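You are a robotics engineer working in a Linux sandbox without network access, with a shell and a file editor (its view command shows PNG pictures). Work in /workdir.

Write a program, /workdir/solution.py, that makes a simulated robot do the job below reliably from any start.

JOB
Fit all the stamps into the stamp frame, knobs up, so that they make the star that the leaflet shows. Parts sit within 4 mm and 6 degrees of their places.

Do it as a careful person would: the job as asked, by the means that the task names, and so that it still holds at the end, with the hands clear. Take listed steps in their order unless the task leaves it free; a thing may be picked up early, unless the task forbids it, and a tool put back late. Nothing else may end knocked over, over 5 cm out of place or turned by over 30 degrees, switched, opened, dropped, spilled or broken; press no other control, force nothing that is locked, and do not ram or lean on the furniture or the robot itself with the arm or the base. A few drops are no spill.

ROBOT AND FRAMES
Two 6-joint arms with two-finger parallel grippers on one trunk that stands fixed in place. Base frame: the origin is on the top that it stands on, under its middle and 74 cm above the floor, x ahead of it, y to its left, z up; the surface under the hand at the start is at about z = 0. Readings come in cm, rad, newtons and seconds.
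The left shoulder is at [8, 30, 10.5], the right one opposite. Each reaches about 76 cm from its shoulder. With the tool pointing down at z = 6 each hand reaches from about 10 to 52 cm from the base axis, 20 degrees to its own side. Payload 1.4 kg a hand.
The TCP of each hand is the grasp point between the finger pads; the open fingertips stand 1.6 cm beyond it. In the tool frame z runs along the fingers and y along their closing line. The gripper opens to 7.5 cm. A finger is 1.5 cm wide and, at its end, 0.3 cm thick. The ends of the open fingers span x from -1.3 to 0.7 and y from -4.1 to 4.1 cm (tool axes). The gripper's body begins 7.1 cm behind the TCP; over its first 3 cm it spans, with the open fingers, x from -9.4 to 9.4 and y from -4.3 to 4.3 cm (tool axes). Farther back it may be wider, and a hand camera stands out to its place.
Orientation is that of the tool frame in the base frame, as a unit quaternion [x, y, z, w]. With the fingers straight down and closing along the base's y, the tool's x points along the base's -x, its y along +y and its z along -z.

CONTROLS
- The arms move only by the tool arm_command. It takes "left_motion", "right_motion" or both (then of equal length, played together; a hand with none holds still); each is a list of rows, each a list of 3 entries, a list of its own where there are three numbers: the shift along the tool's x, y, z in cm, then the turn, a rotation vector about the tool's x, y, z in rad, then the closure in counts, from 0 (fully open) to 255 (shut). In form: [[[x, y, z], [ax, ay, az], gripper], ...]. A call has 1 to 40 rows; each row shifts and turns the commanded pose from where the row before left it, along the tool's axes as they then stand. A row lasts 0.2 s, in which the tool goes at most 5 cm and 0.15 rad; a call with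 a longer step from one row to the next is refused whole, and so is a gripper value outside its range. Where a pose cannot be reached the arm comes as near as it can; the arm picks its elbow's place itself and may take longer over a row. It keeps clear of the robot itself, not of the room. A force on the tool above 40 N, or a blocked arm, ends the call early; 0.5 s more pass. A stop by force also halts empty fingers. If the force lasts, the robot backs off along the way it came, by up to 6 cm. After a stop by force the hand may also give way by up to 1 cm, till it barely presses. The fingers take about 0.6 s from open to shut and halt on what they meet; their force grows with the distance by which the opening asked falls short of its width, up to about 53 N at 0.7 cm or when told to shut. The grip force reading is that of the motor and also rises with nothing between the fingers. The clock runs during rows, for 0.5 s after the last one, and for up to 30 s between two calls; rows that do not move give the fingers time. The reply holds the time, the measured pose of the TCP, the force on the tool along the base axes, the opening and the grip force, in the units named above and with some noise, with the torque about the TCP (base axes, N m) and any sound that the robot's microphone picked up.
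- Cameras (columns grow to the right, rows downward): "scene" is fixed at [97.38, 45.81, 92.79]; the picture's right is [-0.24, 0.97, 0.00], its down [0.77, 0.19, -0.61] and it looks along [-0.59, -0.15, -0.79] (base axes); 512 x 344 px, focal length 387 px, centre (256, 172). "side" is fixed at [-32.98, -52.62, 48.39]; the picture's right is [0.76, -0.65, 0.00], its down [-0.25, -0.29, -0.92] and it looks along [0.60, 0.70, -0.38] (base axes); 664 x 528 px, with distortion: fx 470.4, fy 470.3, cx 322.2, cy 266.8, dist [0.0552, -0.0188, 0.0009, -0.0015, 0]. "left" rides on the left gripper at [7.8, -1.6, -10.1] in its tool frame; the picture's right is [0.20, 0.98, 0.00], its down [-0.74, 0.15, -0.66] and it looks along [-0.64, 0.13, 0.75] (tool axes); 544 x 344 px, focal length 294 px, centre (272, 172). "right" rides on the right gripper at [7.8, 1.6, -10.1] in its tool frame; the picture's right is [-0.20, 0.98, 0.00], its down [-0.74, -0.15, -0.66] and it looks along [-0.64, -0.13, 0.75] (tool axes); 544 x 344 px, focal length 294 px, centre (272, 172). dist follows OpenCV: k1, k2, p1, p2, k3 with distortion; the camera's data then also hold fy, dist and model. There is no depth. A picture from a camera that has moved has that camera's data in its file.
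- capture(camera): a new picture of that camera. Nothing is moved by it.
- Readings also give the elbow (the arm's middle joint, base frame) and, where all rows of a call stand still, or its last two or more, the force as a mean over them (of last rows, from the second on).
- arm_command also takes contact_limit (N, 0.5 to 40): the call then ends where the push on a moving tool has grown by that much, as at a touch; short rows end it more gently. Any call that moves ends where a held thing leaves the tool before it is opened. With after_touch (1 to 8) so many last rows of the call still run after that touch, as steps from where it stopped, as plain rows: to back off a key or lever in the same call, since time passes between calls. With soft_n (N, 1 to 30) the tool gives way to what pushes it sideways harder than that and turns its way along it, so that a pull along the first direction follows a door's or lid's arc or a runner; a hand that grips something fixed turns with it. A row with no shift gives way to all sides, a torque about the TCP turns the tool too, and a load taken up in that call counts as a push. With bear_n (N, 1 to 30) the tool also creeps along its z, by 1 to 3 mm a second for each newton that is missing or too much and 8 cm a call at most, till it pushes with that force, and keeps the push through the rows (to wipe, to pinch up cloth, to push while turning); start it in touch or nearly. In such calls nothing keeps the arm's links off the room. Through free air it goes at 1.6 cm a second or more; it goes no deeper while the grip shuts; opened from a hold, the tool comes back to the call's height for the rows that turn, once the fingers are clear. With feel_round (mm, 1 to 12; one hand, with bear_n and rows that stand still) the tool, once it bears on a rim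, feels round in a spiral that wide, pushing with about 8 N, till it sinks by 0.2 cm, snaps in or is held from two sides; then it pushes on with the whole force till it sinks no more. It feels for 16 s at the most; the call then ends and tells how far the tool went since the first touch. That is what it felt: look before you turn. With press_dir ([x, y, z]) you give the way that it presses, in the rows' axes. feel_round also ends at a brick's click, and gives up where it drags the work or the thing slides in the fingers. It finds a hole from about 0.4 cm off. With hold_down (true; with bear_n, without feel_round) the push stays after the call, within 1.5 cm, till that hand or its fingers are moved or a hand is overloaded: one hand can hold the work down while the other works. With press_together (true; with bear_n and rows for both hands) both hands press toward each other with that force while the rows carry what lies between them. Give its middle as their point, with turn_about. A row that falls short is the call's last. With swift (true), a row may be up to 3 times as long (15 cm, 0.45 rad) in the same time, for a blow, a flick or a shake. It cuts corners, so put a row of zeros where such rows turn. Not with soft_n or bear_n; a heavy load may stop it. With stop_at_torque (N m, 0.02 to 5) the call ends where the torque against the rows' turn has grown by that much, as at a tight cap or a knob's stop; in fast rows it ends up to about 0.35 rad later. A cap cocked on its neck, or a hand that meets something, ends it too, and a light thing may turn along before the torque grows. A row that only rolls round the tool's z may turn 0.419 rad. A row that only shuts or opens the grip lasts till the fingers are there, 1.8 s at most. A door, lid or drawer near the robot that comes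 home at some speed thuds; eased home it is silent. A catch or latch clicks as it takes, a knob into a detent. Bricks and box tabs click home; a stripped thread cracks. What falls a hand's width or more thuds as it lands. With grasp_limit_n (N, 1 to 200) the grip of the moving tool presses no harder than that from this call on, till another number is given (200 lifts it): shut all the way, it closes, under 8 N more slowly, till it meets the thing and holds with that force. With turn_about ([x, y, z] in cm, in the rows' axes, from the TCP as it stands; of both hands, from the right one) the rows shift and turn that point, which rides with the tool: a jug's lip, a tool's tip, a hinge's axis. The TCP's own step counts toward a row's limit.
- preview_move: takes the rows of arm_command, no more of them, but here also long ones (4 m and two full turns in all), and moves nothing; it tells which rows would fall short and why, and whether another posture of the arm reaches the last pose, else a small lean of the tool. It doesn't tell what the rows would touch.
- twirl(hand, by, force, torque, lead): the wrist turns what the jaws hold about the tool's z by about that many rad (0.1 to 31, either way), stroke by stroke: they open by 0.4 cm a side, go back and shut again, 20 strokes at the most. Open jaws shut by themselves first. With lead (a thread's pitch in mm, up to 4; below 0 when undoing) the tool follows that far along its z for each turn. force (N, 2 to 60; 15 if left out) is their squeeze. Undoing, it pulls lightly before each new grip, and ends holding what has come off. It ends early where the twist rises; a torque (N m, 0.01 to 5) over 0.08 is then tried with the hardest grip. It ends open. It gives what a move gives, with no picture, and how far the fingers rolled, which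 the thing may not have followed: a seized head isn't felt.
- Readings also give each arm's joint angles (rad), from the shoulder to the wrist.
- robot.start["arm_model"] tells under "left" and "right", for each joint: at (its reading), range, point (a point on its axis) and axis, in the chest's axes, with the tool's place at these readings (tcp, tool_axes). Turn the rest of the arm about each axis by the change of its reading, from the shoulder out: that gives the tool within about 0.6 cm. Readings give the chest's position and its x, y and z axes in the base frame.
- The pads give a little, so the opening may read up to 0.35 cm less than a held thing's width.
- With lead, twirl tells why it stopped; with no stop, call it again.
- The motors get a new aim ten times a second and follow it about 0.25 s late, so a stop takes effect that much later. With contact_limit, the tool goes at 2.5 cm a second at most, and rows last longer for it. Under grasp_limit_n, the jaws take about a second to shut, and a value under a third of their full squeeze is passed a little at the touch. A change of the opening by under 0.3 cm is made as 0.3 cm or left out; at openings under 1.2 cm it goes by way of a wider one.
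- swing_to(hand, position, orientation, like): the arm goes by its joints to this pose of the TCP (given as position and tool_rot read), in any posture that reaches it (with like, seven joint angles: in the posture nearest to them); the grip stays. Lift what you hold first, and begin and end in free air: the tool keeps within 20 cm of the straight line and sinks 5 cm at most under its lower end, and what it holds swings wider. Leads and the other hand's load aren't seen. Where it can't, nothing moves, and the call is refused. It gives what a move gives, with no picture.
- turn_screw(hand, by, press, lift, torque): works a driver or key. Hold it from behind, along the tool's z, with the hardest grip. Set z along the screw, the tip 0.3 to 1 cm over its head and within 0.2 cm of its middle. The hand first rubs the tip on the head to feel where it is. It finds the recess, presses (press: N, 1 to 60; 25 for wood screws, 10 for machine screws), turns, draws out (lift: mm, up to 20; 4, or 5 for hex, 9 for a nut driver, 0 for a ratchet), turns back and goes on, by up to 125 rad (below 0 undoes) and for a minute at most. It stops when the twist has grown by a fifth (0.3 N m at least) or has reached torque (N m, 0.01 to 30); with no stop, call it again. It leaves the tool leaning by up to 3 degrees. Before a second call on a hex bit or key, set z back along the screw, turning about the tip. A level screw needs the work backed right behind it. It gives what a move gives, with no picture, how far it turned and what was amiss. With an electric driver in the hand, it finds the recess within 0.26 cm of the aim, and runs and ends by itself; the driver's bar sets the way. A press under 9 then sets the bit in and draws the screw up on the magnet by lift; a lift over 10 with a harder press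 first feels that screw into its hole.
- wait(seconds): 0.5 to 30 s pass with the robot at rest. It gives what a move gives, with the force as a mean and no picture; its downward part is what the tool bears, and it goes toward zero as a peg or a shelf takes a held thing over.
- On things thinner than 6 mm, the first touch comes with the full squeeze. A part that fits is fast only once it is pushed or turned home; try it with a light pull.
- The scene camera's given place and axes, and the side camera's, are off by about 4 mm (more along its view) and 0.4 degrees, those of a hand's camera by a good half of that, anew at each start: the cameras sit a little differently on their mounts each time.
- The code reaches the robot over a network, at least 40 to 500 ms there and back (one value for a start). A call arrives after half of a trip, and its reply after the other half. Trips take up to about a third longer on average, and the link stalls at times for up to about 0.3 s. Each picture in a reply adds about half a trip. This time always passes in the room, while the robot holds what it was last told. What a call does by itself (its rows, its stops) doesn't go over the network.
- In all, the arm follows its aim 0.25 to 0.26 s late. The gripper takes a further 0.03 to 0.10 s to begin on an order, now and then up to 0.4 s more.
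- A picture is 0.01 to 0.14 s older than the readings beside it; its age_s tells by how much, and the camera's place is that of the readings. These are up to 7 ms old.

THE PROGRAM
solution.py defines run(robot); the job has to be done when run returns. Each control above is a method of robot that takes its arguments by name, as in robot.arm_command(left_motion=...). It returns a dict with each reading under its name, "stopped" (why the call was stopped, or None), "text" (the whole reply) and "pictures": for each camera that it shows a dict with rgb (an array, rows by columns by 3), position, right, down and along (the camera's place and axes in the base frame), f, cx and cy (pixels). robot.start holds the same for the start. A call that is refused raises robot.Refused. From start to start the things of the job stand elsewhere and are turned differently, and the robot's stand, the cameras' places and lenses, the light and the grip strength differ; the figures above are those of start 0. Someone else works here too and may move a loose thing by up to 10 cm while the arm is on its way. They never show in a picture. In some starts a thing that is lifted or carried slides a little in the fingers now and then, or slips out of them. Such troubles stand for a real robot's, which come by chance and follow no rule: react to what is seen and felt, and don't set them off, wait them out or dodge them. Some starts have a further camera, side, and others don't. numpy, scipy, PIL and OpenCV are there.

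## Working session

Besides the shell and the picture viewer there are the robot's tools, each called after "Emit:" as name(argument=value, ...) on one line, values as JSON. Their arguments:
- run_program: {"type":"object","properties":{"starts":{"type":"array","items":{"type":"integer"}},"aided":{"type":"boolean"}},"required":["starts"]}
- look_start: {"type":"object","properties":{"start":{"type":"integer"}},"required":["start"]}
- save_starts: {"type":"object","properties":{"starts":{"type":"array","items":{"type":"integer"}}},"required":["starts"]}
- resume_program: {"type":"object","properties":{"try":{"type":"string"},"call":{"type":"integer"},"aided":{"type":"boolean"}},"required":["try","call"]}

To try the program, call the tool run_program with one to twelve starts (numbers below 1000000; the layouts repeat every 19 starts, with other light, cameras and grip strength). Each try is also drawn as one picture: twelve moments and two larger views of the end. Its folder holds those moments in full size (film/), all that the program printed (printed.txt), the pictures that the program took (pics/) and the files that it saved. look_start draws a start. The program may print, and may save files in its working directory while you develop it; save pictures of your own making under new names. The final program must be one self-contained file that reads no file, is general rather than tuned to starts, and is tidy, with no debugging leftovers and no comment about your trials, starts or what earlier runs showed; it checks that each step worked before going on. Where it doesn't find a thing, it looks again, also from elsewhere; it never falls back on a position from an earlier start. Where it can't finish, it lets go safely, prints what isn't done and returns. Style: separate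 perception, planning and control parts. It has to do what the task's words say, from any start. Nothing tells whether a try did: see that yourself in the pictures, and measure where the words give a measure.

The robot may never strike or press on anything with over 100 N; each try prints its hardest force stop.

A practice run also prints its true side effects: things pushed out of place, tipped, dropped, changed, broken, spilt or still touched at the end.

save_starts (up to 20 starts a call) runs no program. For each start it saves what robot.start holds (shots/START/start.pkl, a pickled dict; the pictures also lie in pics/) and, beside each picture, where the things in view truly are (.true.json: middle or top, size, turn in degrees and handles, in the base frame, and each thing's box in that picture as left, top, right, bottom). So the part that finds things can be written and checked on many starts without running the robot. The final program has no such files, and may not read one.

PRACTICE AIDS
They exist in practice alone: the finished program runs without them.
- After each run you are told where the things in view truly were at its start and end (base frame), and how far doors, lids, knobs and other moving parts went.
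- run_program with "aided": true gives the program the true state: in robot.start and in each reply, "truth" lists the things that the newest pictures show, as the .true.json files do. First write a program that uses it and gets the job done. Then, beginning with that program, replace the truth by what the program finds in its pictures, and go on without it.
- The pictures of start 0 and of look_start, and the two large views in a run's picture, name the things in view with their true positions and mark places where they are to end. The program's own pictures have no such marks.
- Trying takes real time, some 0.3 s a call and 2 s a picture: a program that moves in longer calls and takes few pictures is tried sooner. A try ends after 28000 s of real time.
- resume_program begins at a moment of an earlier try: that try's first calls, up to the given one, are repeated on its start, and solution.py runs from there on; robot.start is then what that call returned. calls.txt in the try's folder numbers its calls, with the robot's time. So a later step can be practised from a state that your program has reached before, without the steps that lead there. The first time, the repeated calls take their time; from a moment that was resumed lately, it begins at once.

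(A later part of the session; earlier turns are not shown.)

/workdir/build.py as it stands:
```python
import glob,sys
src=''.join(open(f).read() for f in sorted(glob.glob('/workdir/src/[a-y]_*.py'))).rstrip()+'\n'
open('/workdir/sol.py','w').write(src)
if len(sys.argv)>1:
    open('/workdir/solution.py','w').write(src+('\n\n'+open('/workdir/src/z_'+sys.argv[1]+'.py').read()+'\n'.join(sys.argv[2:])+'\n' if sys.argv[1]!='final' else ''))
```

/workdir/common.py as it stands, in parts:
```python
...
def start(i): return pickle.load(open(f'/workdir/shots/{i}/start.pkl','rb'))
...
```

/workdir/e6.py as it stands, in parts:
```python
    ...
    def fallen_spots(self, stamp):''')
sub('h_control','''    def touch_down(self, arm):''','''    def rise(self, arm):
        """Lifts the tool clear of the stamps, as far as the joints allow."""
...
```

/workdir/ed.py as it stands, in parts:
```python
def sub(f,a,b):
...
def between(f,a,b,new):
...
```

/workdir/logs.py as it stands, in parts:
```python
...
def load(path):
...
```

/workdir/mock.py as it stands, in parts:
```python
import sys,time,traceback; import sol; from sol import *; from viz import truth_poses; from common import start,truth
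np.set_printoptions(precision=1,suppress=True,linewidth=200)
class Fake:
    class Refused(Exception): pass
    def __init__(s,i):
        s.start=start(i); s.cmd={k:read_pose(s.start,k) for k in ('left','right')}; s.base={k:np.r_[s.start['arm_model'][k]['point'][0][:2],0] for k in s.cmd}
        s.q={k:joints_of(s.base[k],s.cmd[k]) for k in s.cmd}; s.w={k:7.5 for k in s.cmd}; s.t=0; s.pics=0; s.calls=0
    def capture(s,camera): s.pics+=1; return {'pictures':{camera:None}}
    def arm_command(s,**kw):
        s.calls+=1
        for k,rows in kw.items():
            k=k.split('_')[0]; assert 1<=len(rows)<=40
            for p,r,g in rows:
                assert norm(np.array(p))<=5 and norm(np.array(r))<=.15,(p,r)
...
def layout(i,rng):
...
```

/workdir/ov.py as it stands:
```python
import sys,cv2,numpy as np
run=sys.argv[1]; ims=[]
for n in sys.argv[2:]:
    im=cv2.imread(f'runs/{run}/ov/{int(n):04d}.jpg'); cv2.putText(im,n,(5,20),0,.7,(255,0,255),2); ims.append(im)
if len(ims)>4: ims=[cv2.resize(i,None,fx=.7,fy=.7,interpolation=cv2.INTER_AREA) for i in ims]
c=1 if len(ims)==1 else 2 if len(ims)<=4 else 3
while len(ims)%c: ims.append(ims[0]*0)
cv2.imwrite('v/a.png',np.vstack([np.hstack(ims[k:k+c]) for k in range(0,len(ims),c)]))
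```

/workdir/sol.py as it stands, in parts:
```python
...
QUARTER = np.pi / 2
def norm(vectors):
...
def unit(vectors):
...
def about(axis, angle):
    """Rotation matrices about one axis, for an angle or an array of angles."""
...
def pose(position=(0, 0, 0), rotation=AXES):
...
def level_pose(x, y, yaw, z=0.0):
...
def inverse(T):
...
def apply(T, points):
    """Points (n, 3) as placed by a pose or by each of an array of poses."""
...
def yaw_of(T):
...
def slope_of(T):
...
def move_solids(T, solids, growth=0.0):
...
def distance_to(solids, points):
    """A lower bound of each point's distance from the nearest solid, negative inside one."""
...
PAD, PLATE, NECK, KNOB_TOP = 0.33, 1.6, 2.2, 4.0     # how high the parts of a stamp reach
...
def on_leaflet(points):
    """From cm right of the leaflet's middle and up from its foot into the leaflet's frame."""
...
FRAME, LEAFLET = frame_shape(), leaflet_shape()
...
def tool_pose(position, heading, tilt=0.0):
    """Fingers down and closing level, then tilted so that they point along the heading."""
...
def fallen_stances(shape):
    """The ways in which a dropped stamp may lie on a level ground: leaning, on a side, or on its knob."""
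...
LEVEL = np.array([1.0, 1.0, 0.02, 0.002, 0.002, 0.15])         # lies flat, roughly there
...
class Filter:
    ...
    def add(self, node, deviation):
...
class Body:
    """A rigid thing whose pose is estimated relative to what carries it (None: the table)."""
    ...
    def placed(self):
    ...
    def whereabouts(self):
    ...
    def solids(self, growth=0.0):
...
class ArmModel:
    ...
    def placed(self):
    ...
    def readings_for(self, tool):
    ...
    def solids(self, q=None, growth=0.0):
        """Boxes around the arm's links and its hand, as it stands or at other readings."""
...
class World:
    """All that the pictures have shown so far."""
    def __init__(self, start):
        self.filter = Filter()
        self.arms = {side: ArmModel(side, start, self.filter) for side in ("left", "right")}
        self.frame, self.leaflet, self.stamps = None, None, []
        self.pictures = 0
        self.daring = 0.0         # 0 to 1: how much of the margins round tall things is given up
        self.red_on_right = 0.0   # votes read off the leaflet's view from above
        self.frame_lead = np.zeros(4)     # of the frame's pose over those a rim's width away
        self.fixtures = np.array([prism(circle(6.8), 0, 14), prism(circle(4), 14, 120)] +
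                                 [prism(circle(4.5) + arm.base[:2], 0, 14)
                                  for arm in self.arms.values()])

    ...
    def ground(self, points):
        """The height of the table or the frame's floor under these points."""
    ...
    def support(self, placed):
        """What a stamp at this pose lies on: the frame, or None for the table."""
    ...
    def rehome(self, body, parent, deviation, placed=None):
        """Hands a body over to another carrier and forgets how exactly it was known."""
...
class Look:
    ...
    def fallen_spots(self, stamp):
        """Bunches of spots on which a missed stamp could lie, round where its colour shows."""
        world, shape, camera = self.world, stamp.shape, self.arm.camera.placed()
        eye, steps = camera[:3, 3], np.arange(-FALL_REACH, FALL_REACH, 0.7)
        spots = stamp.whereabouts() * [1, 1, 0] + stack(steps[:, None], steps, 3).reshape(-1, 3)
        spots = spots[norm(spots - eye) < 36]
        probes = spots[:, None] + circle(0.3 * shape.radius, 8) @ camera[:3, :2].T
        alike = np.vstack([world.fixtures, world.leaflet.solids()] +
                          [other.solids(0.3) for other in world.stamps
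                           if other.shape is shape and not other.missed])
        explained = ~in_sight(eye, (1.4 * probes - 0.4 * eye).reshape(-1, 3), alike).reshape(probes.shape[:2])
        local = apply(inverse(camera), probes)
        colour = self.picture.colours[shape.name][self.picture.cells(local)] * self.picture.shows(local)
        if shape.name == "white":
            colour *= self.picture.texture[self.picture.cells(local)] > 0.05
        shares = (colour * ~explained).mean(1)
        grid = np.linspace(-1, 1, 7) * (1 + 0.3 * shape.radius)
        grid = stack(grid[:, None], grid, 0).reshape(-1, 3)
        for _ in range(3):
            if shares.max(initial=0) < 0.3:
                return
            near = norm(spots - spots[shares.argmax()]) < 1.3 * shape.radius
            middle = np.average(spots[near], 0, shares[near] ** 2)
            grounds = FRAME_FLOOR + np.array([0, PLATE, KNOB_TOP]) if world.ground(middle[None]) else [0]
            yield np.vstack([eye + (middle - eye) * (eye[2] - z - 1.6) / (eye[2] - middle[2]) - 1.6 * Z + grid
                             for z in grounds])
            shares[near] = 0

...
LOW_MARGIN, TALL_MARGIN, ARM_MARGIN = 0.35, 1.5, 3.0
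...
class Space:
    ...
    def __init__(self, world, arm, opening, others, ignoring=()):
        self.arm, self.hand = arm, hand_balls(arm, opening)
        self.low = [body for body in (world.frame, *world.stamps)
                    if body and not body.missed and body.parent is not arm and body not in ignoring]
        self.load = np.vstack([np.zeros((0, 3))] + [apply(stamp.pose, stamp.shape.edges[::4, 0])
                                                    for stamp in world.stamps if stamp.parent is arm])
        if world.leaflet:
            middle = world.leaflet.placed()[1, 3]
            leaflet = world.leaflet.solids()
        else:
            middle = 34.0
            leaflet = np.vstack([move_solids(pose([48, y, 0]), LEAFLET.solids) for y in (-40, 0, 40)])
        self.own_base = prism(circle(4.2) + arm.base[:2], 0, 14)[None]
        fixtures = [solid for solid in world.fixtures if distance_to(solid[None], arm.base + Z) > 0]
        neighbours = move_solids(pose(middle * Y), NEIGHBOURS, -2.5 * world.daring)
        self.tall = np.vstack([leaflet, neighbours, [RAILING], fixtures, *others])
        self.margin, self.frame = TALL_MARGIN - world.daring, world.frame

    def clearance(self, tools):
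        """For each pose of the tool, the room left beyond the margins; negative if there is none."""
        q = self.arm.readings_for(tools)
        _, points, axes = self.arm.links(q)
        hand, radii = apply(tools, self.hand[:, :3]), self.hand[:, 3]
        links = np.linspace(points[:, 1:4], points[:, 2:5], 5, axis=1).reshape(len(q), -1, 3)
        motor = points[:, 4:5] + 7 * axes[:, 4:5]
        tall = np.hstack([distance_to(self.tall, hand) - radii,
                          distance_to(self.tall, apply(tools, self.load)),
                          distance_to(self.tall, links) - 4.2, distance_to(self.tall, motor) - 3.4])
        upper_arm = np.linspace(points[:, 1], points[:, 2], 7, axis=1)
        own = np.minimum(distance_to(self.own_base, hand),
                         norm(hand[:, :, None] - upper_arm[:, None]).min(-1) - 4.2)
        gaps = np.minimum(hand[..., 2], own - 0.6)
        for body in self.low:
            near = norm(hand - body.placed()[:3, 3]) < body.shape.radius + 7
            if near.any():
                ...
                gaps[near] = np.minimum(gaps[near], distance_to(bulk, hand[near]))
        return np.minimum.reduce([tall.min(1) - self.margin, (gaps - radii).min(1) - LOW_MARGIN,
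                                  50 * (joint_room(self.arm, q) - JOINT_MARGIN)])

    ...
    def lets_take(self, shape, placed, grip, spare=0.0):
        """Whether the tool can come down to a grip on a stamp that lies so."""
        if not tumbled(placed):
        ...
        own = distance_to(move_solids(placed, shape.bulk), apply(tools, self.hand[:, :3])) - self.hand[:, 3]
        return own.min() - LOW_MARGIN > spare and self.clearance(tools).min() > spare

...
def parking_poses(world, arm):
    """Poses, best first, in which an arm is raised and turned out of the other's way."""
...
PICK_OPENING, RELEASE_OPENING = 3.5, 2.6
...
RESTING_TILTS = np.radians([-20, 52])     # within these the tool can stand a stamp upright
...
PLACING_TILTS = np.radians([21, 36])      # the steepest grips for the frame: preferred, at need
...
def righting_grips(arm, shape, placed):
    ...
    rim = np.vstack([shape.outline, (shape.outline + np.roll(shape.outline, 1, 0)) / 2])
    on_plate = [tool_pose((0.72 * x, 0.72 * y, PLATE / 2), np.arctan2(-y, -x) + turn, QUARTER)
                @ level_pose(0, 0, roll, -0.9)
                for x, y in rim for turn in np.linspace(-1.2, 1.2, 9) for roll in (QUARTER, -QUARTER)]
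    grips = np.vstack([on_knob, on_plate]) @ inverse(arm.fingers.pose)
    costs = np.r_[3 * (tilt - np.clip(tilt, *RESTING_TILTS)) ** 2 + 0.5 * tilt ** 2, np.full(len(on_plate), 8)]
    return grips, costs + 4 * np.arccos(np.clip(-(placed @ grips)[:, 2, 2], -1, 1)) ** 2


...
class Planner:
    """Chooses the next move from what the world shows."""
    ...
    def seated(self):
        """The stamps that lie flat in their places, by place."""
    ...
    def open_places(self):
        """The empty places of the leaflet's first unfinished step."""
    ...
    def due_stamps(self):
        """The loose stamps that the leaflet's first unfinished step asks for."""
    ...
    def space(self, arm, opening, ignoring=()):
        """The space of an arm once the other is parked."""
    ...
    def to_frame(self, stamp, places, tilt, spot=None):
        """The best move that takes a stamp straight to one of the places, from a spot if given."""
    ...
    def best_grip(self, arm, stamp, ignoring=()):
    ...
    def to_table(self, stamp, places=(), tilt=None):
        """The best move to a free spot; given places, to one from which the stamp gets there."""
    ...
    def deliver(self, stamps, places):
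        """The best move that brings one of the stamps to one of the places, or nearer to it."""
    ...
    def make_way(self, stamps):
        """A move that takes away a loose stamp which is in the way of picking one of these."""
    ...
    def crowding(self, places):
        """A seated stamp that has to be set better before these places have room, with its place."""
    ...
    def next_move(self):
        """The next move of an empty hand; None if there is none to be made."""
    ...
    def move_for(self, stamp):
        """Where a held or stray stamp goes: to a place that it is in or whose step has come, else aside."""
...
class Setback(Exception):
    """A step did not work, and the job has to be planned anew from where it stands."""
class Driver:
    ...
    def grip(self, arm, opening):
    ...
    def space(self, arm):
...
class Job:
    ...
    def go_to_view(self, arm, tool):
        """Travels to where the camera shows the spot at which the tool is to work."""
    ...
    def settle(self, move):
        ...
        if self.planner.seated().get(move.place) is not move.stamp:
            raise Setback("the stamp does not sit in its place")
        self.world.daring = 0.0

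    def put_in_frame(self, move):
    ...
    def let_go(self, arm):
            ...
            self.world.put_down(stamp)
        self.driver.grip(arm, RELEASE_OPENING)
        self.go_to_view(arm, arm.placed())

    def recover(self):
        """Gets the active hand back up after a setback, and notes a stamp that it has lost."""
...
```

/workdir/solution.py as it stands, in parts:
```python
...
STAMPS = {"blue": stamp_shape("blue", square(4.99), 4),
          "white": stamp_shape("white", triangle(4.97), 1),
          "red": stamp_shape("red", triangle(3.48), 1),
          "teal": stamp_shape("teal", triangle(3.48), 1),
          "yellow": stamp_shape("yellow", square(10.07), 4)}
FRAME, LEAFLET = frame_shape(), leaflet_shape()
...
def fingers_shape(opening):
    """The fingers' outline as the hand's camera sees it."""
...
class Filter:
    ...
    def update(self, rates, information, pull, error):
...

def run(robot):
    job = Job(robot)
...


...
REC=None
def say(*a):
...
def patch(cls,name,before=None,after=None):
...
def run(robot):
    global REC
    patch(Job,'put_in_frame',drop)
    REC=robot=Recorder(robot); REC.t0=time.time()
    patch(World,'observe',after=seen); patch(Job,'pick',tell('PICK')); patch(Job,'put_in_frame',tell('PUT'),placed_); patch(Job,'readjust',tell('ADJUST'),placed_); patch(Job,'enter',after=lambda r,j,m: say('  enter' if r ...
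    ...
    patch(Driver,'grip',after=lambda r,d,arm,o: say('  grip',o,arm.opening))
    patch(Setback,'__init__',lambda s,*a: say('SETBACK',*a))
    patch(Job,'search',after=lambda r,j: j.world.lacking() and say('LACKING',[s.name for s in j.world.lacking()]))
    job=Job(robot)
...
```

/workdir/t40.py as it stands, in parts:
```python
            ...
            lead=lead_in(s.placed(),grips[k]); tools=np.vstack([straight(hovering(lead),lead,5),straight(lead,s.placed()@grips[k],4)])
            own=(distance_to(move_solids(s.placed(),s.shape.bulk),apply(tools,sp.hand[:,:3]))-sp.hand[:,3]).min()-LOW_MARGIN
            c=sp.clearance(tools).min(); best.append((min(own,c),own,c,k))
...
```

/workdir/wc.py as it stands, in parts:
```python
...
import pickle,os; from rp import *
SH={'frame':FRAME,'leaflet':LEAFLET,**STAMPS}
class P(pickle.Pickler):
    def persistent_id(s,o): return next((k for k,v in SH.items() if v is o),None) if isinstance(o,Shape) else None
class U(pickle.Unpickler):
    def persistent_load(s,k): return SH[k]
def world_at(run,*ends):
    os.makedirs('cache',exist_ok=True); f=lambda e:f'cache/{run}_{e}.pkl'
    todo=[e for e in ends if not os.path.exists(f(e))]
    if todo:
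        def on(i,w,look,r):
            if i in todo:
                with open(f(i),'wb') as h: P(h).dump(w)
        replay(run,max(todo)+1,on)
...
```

```bash
cd /workdir; export OMP_NUM_THREADS=1; cat o2.txt; ls cache | grep 015; timeout 570 python wc.py 015_start1011 1167 1199 1461; ls cache | grep 015
```

```text
015_start1014_673.pkl
015_start1014_806.pkl
015_start1012_1461.pkl
015_start1012_1463.pkl
015_start1012_2769.pkl
015_start1012_2795.pkl
015_start1014_673.pkl
015_start1014_806.pkl
```

```bash
cd /workdir; ls runs/015_start1011/ov | awk -F. '$1>1160 && $1<1210' | tr '\n' ' '; python ov.py 015_start1011 1167 1199
```

```text
1162.jpg 1167.jpg 1169.jpg 1171.jpg 1173.jpg 1175.jpg 1177.jpg 1179.jpg 1182.jpg 1184.jpg 1186.jpg 1188.jpg 1190.jpg 1193.jpg 1195.jpg 1197.jpg 1199.jpg 1201.jpg 1204.jpg 1206.jpg 1208.jpg 
```

View /workdir/v/a.png

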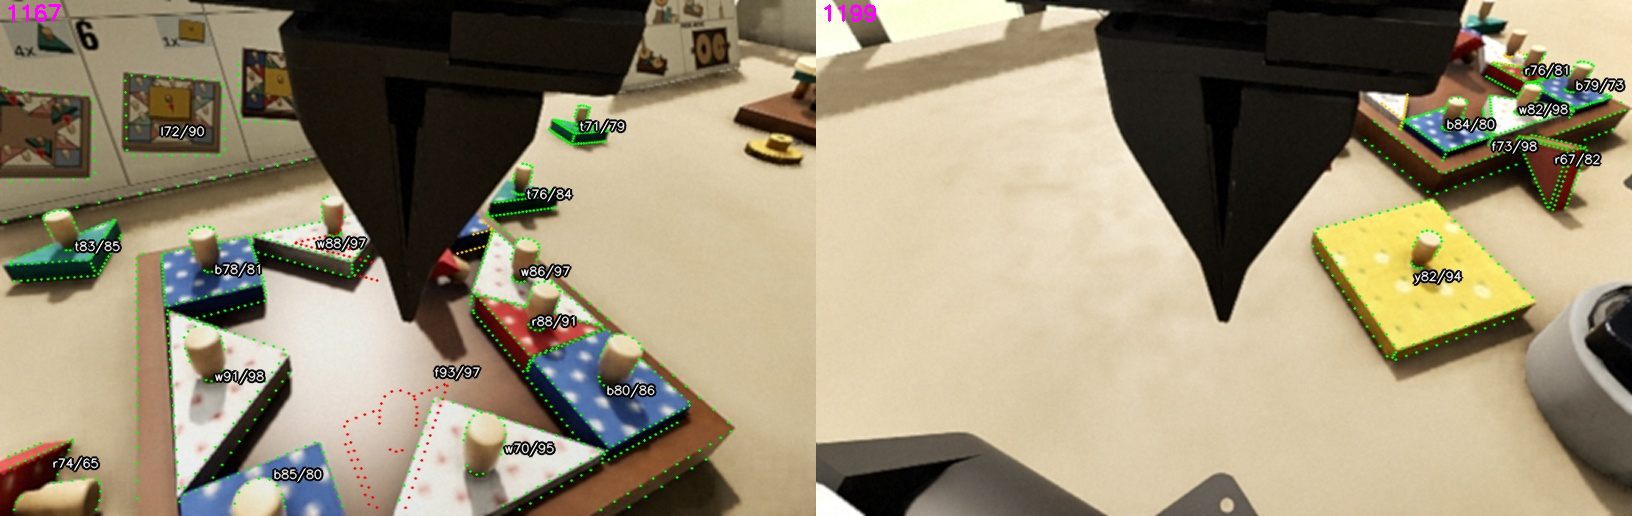

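```bash
cd /workdir; export OMP_NUM_THREADS=1; (timeout 3000 python wc.py 015_start1011 1199 1461 > o2.txt 2>&1 &); timeout 500 python t40.py 015_start1012 2795 0;  timeout 500 python t40.py 015_start1012 2795 1
```

```text
teal [51.62 20.49  1.93] 93.49015708523952 False
left 720 93 ok 0 []
[[-0.7, 0.23, -0.7, 9.0], [-0.83, 0.26, -0.83, 8.0], [-0.84, 0.23, -0.84, 45.0], [-0.88, -0.07, -0.88, 656.0], [-0.91, -0.14, -0.91, 659.0], [-0.93, -0.17, -0.93, 658.0]]
right 720 157 ok 0 []
[[-1.42, 0.24, -1.42, 42.0], [-1.47, 0.24, -1.47, 5.0], [-1.53, 0.25, -1.53, 78.0], [-1.56, 0.3, -1.56, 4.0], [-1.64, 0.3, -1.64, 79.0], [-1.79, 0.26, -1.79, 77.0]]
move None 2.4374938011169434
teal [51.62 20.49  1.93] 93.49015708523952 False
left 720 93 ok 0 []
[[-0.07, -0.07, 0.12, 656.0], [-0.14, -0.14, 0.09, 659.0], [-0.17, -0.17, 0.07, 658.0], [-0.18, -0.18, 0.07, 661.0], [-0.6, -0.53, -0.6, 666.0], [-0.64, -0.64, -0.63, 669.0]]
right 720 157 ok 0 []
[[-1.42, 0.24, -1.42, 42.0], [-1.47, 0.24, -1.47, 5.0], [-1.53, 0.25, -1.53, 78.0], [-1.56, 0.3, -1.56, 4.0], [-1.64, 0.3, -1.64, 79.0], [-1.79, 0.26, -1.79, 77.0]]
move None 2.441751718521118
```

```bash
cd /workdir; cat ed.py; cat > e8.py <<'E'
from ed import *
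sub('f_paths','''        self.margin, self.frame = TALL_MARGIN - world.daring, world.frame
''','''        self.tall_margin, self.low_margin = TALL_MARGIN - world.daring, LOW_MARGIN * (1 - world.daring)
        self.frame = world.frame
''')
sub('f_paths','''tall.min(1) - self.margin, (gaps - radii).min(1) - LOW_MARGIN,''','''tall.min(1) - self.tall_margin, (gaps - radii).min(1) - self.low_margin,''')
sub('f_paths','''own.min() - LOW_MARGIN > spare''','''own.min() - self.low_margin > spare''')
sub('g_moves','''    on_plate = [tool_pose((0.72 * x, 0.72 * y, PLATE / 2), np.arctan2(-y, -x) + turn, QUARTER)
                @ level_pose(0, 0, roll, -0.9)
                for x, y in rim for turn in np.linspace(-1.2, 1.2, 9) for roll in (QUARTER, -QUARTER)]
    grips = np.vstack([on_knob, on_plate]) @ inverse(arm.fingers.pose)
    costs = np.r_[3 * (tilt - np.clip(tilt, *RESTING_TILTS)) ** 2 + 0.5 * tilt ** 2, np.full(len(on_plate), 8)]
''','''    on_plate = np.array([tool_pose((0.72 * x, 0.72 * y, PLATE / 2), np.arctan2(-y, -x) + turn, QUARTER)
                         @ level_pose(0, 0, roll, -0.9) for x, y in rim
                         for turn in np.linspace(-1.2, 1.2, 13) for roll in (QUARTER, -QUARTER)])
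    grips = np.vstack([on_knob, on_plate, on_plate @ pose(-0.3 * Z)]) @ inverse(arm.fingers.pose)
    costs = np.r_[3 * (tilt - np.clip(tilt, *RESTING_TILTS)) ** 2 + 0.5 * tilt ** 2,
                  np.repeat([8, 10], len(on_plate))]
''')
sub('e_world','''        alike = np.vstack([world.fixtures, world.leaflet.solids()] +
                          [other.solids(0.3) for other in world.stamps
                           if other.shape is shape and not other.missed])
''','''        drawings = move_solids(world.leaflet.placed() @ pose(on_leaflet([[0, 1.7]])[0]), LEAFLET.solids)
        alike = np.vstack([world.fixtures, drawings] + [other.solids(0.3) for other in world.stamps
                                                        if other.shape is shape and not other.missed])
''')
sub('e_world','''how much of the margins round tall things is given up''','''how much of the margins round things is given up''')
sub('h_control','''            raise Setback("the stamp does not sit in its place")
        self.world.daring = 0.0
''','''            raise Setback("the stamp does not sit in its place")
''')
sub('h_control','''        self.driver.grip(arm, RELEASE_OPENING)
        self.go_to_view(arm, arm.placed())
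''','''        self.driver.grip(arm, RELEASE_OPENING)
        self.go_to_view(arm, arm.placed())
        self.world.daring = 0.0
''')
E
python e8.py; python build.py; export OMP_NUM_THREADS=1; sed -i 's/.min()-LOW_MARGIN/.min()-sp.low_margin/' t40.py; for d in 0 0.5 1; do timeout 500 python t40.py 015_start1012 2795 $d | grep -v "^\[\[";  timeout 500 python t40.py 015_start1014 673 $d| grep -v "^\[\["; done
```

```text
def sub(f,a,b):
    f='/workdir/src/'+f.removesuffix('.py')+'.py' if '/' not in f else f
    s=open(f).read(); assert s.count(a)==1,(f,s.count(a),a); open(f,'w').write(s.replace(a,b))
def between(f,a,b,new):
    f='/workdir/src/'+f.removesuffix('.py')+'.py' if '/' not in f else f
    s=open(f).read(); i=s.index(a); j=s.index(b,i) if b else len(s); open(f,'w').write(s[:i]+new+s[j:])
teal [51.62 20.49  1.93] 93.49015708523952 False
left 924 115 ok 0 []
right 924 169 ok 0 []
move None 2.55351185798645
teal [32.17 22.37  3.63] 82.55955053338334 False
left 924 131 ok 3 [(76, 831, np.float64(10.6)), (82, 833, np.float64(10.8)), (98, 835, np.float64(11.5))]
right 924 199 ok 0 []
move ('left', np.float64(11.48401896211582)) 1.1033482551574707
teal [51.62 20.49  1.93] 93.49015708523952 False
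left 924 115 ok 0 []
right 924 169 ok 0 []
move None 2.7402238845825195
teal [32.17 22.37  3.63] 82.55955053338334 False
left 924 131 ok 11 [(55, 675, np.float64(8.6)), (60, 677, np.float64(8.8)), (63, 674, np.float64(9.0)), (69, 679, np.float64(9.5)), (76, 831, np.float64(10.6)), (82, 833, np.float64(10.8)), (88, 830, np.float64(11.0)), (92, 832, np.float64(11.1))]
right 924 199 ok 1 [(181, 820, np.float64(14.3))]
move ('left', np.float64(9.483005332930025)) 1.0746126174926758
teal [51.62 20.49  1.93] 93.49015708523952 False
left 924 115 ok 12 [(62, 678, np.float64(9.0)), (68, 676, np.float64(9.5)), (71, 680, np.float64(9.5)), (74, 681, np.float64(9.7)), (85, 683, np.float64(10.6)), (87, 834, np.float64(11.0)), (93, 832, np.float64(11.4)), (94, 836, np.float64(11.5))]
right 924 169 ok 0 []
move ('left', np.float64(10.309117134283413)) 0.9786293506622314
teal [32.17 22.37  3.63] 82.55955053338334 False
left 924 131 ok 16 [(12, 10, np.float64(3.5)), (55, 675, np.float64(8.6)), (60, 677, np.float64(8.8)), (63, 674, np.float64(9.0)), (64, 676, np.float64(9.1)), (69, 679, np.float64(9.5)), (72, 678, np.float64(9.7)), (76, 831, np.float64(10.6))]
right 924 199 ok 2 [(170, 664, np.float64(12.3)), (181, 820, np.float64(14.3))]
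move ('left', np.float64(4.749034817923622)) 0.9230396747589111
```

```bash
cd /workdir; cat > e8.py <<'E'
from ed import *
between('g_moves','    def make_way(self, stamps):','    def crowding(','''    def make_way(self, stamps, movable):
        """A move that takes away a movable stamp which is in the way of picking one of these."""
        for stamp, arm in itertools.product(stamps, self.world.arms.values()):
            if wish := self.best_grip(arm, stamp, movable):
                for other in movable:
                    alone = self.space(arm, PICK_OPENING, [s for s in movable if s is not other] + [stamp])
                    if other is not stamp and not alone.lets_take(stamp.shape, stamp.placed(), wish.grip) \\
                            and (move := self.to_table(other)):
                        return move
        return None

''')
between('g_moves','    def next_move(self):','    def move_for(','''    def next_move(self):
        """The next move of an empty hand, if any. A stray stamp comes first, at need by narrow margins."""
        places, seats, strays = self.open_places(), self.seated(), self.strays()
        for stray in strays:
            if move := self.move_for(stray):
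                return move
        if strays and self.world.daring < 1:
            return None
        if move := self.make_way(strays, self.world.stamps):
            return move
        if seat := self.crowding(places):
            self.resettings[seats[seat]] += 1
            if move := self.to_frame(seats[seat], [seat], PLACING_TILTS[-1]):
                return move
        loose = [stamp for stamp in self.world.stamps if stamp.parent is None]
        return self.deliver(self.due_stamps(), places) or self.make_way(self.due_stamps(), loose)

''')
E
python e8.py; python build.py; sleep 200; ls cache | grep 015; cat o2.txt
```

```text
015_start1012_1461.pkl
015_start1012_1463.pkl
015_start1012_2769.pkl
015_start1012_2795.pkl
015_start1014_673.pkl
015_start1014_806.pkl
```

```bash
cd /workdir; cat > e8.py <<'E'
from ed import *
between('g_moves','    def next_move(self):','        if seat := self.crowding','''    def next_move(self):
        """The next move of an empty hand, if any. Strays at the frame come first, at whatever trouble."""
        world, places, seats = self.world, self.open_places(), self.seated()
        for stray in self.strays():
            if move := self.move_for(stray):
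                return move
        hindering = [stray for stray in self.strays() if distance_to(world.frame.solids(), stray.whereabouts()) < 6]
        if hindering and world.daring < 1:
            return None
        if move := self.make_way(hindering, world.stamps):
            return move
''')
sub('g_moves','''        loose = [stamp for stamp in self.world.stamps if stamp.parent is None]
        return self.deliver''','''        loose = [stamp for stamp in world.stamps if stamp.parent is None]
        return self.deliver''')
E
python e8.py; python build.py; sleep 400; ls cache | grep 015_start1011; cat o2.txt; ps aux | grep wc.py | head -3
```

```text
agent     7664  0.0  0.0   7696  3224 ?        S    06:53   0:00 timeout 3000 python wc.py 015_start1011 1199 1461
agent     7752  0.0  0.0   4320  2644 ?        S    07:05   0:00 grep wc.py
```

```bash
cd /workdir; pkill -f wc.py; export OMP_NUM_THREADS=1; cat > syn.py <<'E'
# synthetic worlds with one tumbled stamp: does the planner have a move?
import sys,time; from sol import *; from mock import layout; from common import start
np.set_printoptions(precision=1,suppress=True,linewidth=200)
def build(i,seated):
    w=World(start(i)); w.red_on_right=5; w.frame_lead[:]=1
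    for shape,T in layout(i,np.random.default_rng(i)):
        b=Body(shape,None,T); w.filter.add(b,LEVEL); b.sightings=5
        w.stamps.append(b) if shape.is_stamp else setattr(w,shape.name,b)
    pl=Planner(w)
    for p in pl.places[:seated]:
        s=next(s for s in w.stamps if s.parent is None and s.shape.name==p.colour); s.parent,s.pose=w.frame,p.target
    for a in w.arms.values(): a.joints=a.readings_for(parking_poses(w,a)[0]); a.parked=True
    return w,pl,next(s for s in w.stamps if s.parent is None and s.shape.name==pl.places[seated].colour)
def solve(w,pl,s):
    for d in (0,.5,1):
        w.daring=d
        if m:=pl.move_for(s): return d,m
    return 'way' if pl.make_way([s],w.stamps) else None,None
if __name__=='__main__':
  if sys.argv[1]=='C':
    w,pl,s=build(4,11); z=unit(np.array([-.325,-.935,-.075]))
    s.pose=pose([13.6,-13,2.65],about(unit(np.cross(Z,z)),np.arccos(z[2]))@about(Z,np.radians(4))); print(np.degrees(yaw_of(s.pose)),s.shape.name)
    d,m=solve(w,pl,s); print(d,m and (m.arm.side,m.cost))
    for arm in w.arms.values():
        grips,costs=pl.grips(arm,s,None); print(arm.side,np.isfinite(costs).sum())
  else:
    rng=np.random.default_rng(int(sys.argv[1])); tally=collections.Counter()
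    for k in range(int(sys.argv[2])):
        i=int(rng.integers(19)); w,pl,s=build(i,int(rng.integers(0,16))); st=fallen_stances(s.shape); st=st[st[:,2,2]<.05]
        while True:
            if rng.random()<.5: p=w.frame.placed()[:2,3]+rng.uniform(-20,20,2)
            else: p=np.array([rng.uniform(8,58),w.leaflet.placed()[1,3]+rng.uniform(-48,48)])
            T=pose(np.r_[p,0])@st[rng.integers(len(st))]; g=w.ground(T[None,:3,3])[0]; T=pose(g*Z)@T
            if distance_to(w.solids(but=s),apply(T,s.shape.edges[:,0])).min()>-.01: break
        w.rehome(s,w.support(T),LEVEL,T); d,m=solve(w,pl,s); tally[d]+=1
        if d in (None,'way'): print(i,s.shape.name,T[:3,3],round(np.degrees(slope_of(T))),T[:3,2],'frame',w.frame.placed()[:2,3],d,[round(norm(p-a.base[:2])) for a in w.arms.values()],flush=True)
    print(tally)
E
python syn.py C; (timeout 500 python syn.py 1 120 > o1.txt 2>&1 &); timeout 500 python syn.py 2 120 > o2.txt 2>&1; sleep 5; cat o1.txt o2.txt
```

```text
4.0000000000000036 red
0 ('right', np.float64(11.560050457620664))
left 74
right 113
8 red [15.  23.1  1.4] 100 [ 0.2  1.  -0.2] frame [ 30.2 -22.2] None [11, 55]
5 teal [13.2 33.7  1.6] 90 [ 0.6 -0.8  0. ] frame [35.9 21. ] None [8, 63]
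14 white [ 9.8 24.5  2.9] 124 [ 0.2 -0.8 -0.6] frame [32.1 20.3] None [7, 54]
4 red [ 55.3 -52.3   2.1] 111 [ 0.9 -0.2 -0.4] frame [ 26.9 -18.3] None [97, 55]
6 teal [15.7 31.1  2.1] 111 [-0.5  0.8 -0.4] frame [34.4 10.4] None [9, 63]
16 teal [ 18.6 -21.6   2.1] 111 [-0.9 -0.2 -0.4] frame [ 34.2 -16.7] None [53, 14]
1 blue [15.1 33.   3. ] 126 [-0.7  0.4 -0.6] frame [32.  30.3] None [9, 64]
4 teal [ 50.2 -52.9   1.6] 90 [ 1.  -0.1  0. ] frame [ 26.9 -18.3] None [94, 51]
16 teal [12.3 23.5  2.1] 111 [-0.4 -0.8 -0.4] frame [ 34.2 -16.7] None [9, 53]
14 red [ 9.1 21.5  1.6] 90 [-0.8  0.6  0. ] frame [32.1 20.3] None [8, 52]
2 teal [ 13.1 -74.2   1.4] 100 [ 0.5 -0.9 -0.2] frame [ 35.  -27.4] None [105, 46]
4 blue [  9.5 -39.1   3. ] 126 [ 0.6  0.5 -0.6] frame [ 26.9 -18.3] None [69, 10]
3 white [13.1 17.8  2.9] 124 [-0.8  0.4 -0.6] frame [30.8 20. ] None [13, 49]
11 red [ 51.9 -43.2   2.1] 111 [ 0.7 -0.7 -0.4] frame [ 35.6 -20.3] None [87, 49]
4 teal [ 11.4 -40.1   1.4] 100 [-0.5  0.9 -0.2] frame [ 26.9 -18.3] None [69, 10]
13 blue [ 19.2 -40.9   3. ] 126 [ 0.8 -0.  -0.6] frame [ 32.2 -21.4] way [72, 18]
4 teal [54.6 16.3  1.4] 100 [ 0.9 -0.3 -0.2] frame [ 26.9 -18.3] None [51, 68]
10 red [ 14.3 -22.4   2.1] 111 [ 0.4 -0.8 -0.4] frame [ 31.3 -19.6] None [54, 11]
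9 teal [51.8 46.9  1.4] 100 [ 1.  -0.  -0.2] frame [27.5 20.2] None [50, 90]
3 teal [43.8 60.9  2.1] 111 [ 0.4  0.8 -0.4] frame [30.8 20. ] None [50, 99]
Counter({0: 108, None: 9, 1: 2, 'way': 1})
```

```bash
cd /workdir; export OMP_NUM_THREADS=1; cat > e8.py <<'E'
from ed import *
sub('z_dev','''    patch(Setback,'__init__',lambda s,*a: say('SETBACK',*a))
''','''    patch(Setback,'__init__',lambda s,*a: (say('SETBACK',*a),dump(job.world)))
''')
sub('z_dev','''def run(robot):''','''SH={'frame':FRAME,'leaflet':LEAFLET,**STAMPS}
def plain(o,memo):
    if id(o) in memo: return memo[id(o)]
    if isinstance(o,Shape): return ('shape',o.name)
    if isinstance(o,(World,Body,ArmModel,Filter)):
        d=memo[id(o)]={'__cls':type(o).__name__}; d.update({k:plain(v,memo) for k,v in vars(o).items()}); return d
    if isinstance(o,list): return [plain(v,memo) for v in o]
    if isinstance(o,dict): return {k:plain(v,memo) for k,v in o.items()}
    return o
def dump(w):
    os.makedirs('w',exist_ok=True); pickle.dump(plain(w,{}),open(f'w/{REC.n}.pkl','wb'))
def run(robot):''')
sub('z_dev','''    patch(Job,'put_in_frame',drop)
''','''    patch(Job,'put_in_frame',drop); patch(Job,'pick',lambda j,m: dump(j.world))
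''')
sub('/workdir/wc.py','''def world_at(run,*ends):
''','''import sol
def revive(o,memo):
    if id(o) in memo: return memo[id(o)]
    if isinstance(o,tuple) and o[:1]==('shape',): return SH.get(o[1]) or fingers_shape(3.5)
    if isinstance(o,dict) and '__cls' in o:
        r=memo[id(o)]=object.__new__(getattr(sol,o['__cls'])); r.__dict__.update({k:revive(v,memo) for k,v in o.items() if k!='__cls'}); return r
    if isinstance(o,list): return [revive(v,memo) for v in o]
    if isinstance(o,dict): return {k:revive(v,memo) for k,v in o.items()}
    return o
def dumped(run,n): return revive(pickle.load(open(f'runs/{run}/w/{n}.pkl','rb')),{})
def world_at(run,*ends):
    if len(ends)==1 and os.path.exists(f'runs/{run}/w/{ends[0]}.pkl'): return dumped(run,ends[0])
''')
E
python e8.py; python build.py dev MOST_SETBACKS=20; timeout 300 python mock.py 3 17; python - <<'E'
import solution as s, pickle
from common import start
w=s.World(start(0)); d=s.plain(w,{}); import wc; w2=wc.revive(pickle.loads(pickle.dumps(d)),{}); print(w2.arms['left'].camera.placed()[:3,3], w2.filter.nodes[0] is w2.arms['left'])
E
```

```text
All stamps sit in their places.
3 t 563 calls 299 pics 182 cpu 12 search12 r28 r0 r10 r10 r10
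All stamps sit in their places.
17 t 550 calls 316 pics 199 cpu 10 search16 l52 l58 r10 l35 r10 l42 l35
[32.02 27.98 22.32] True
```

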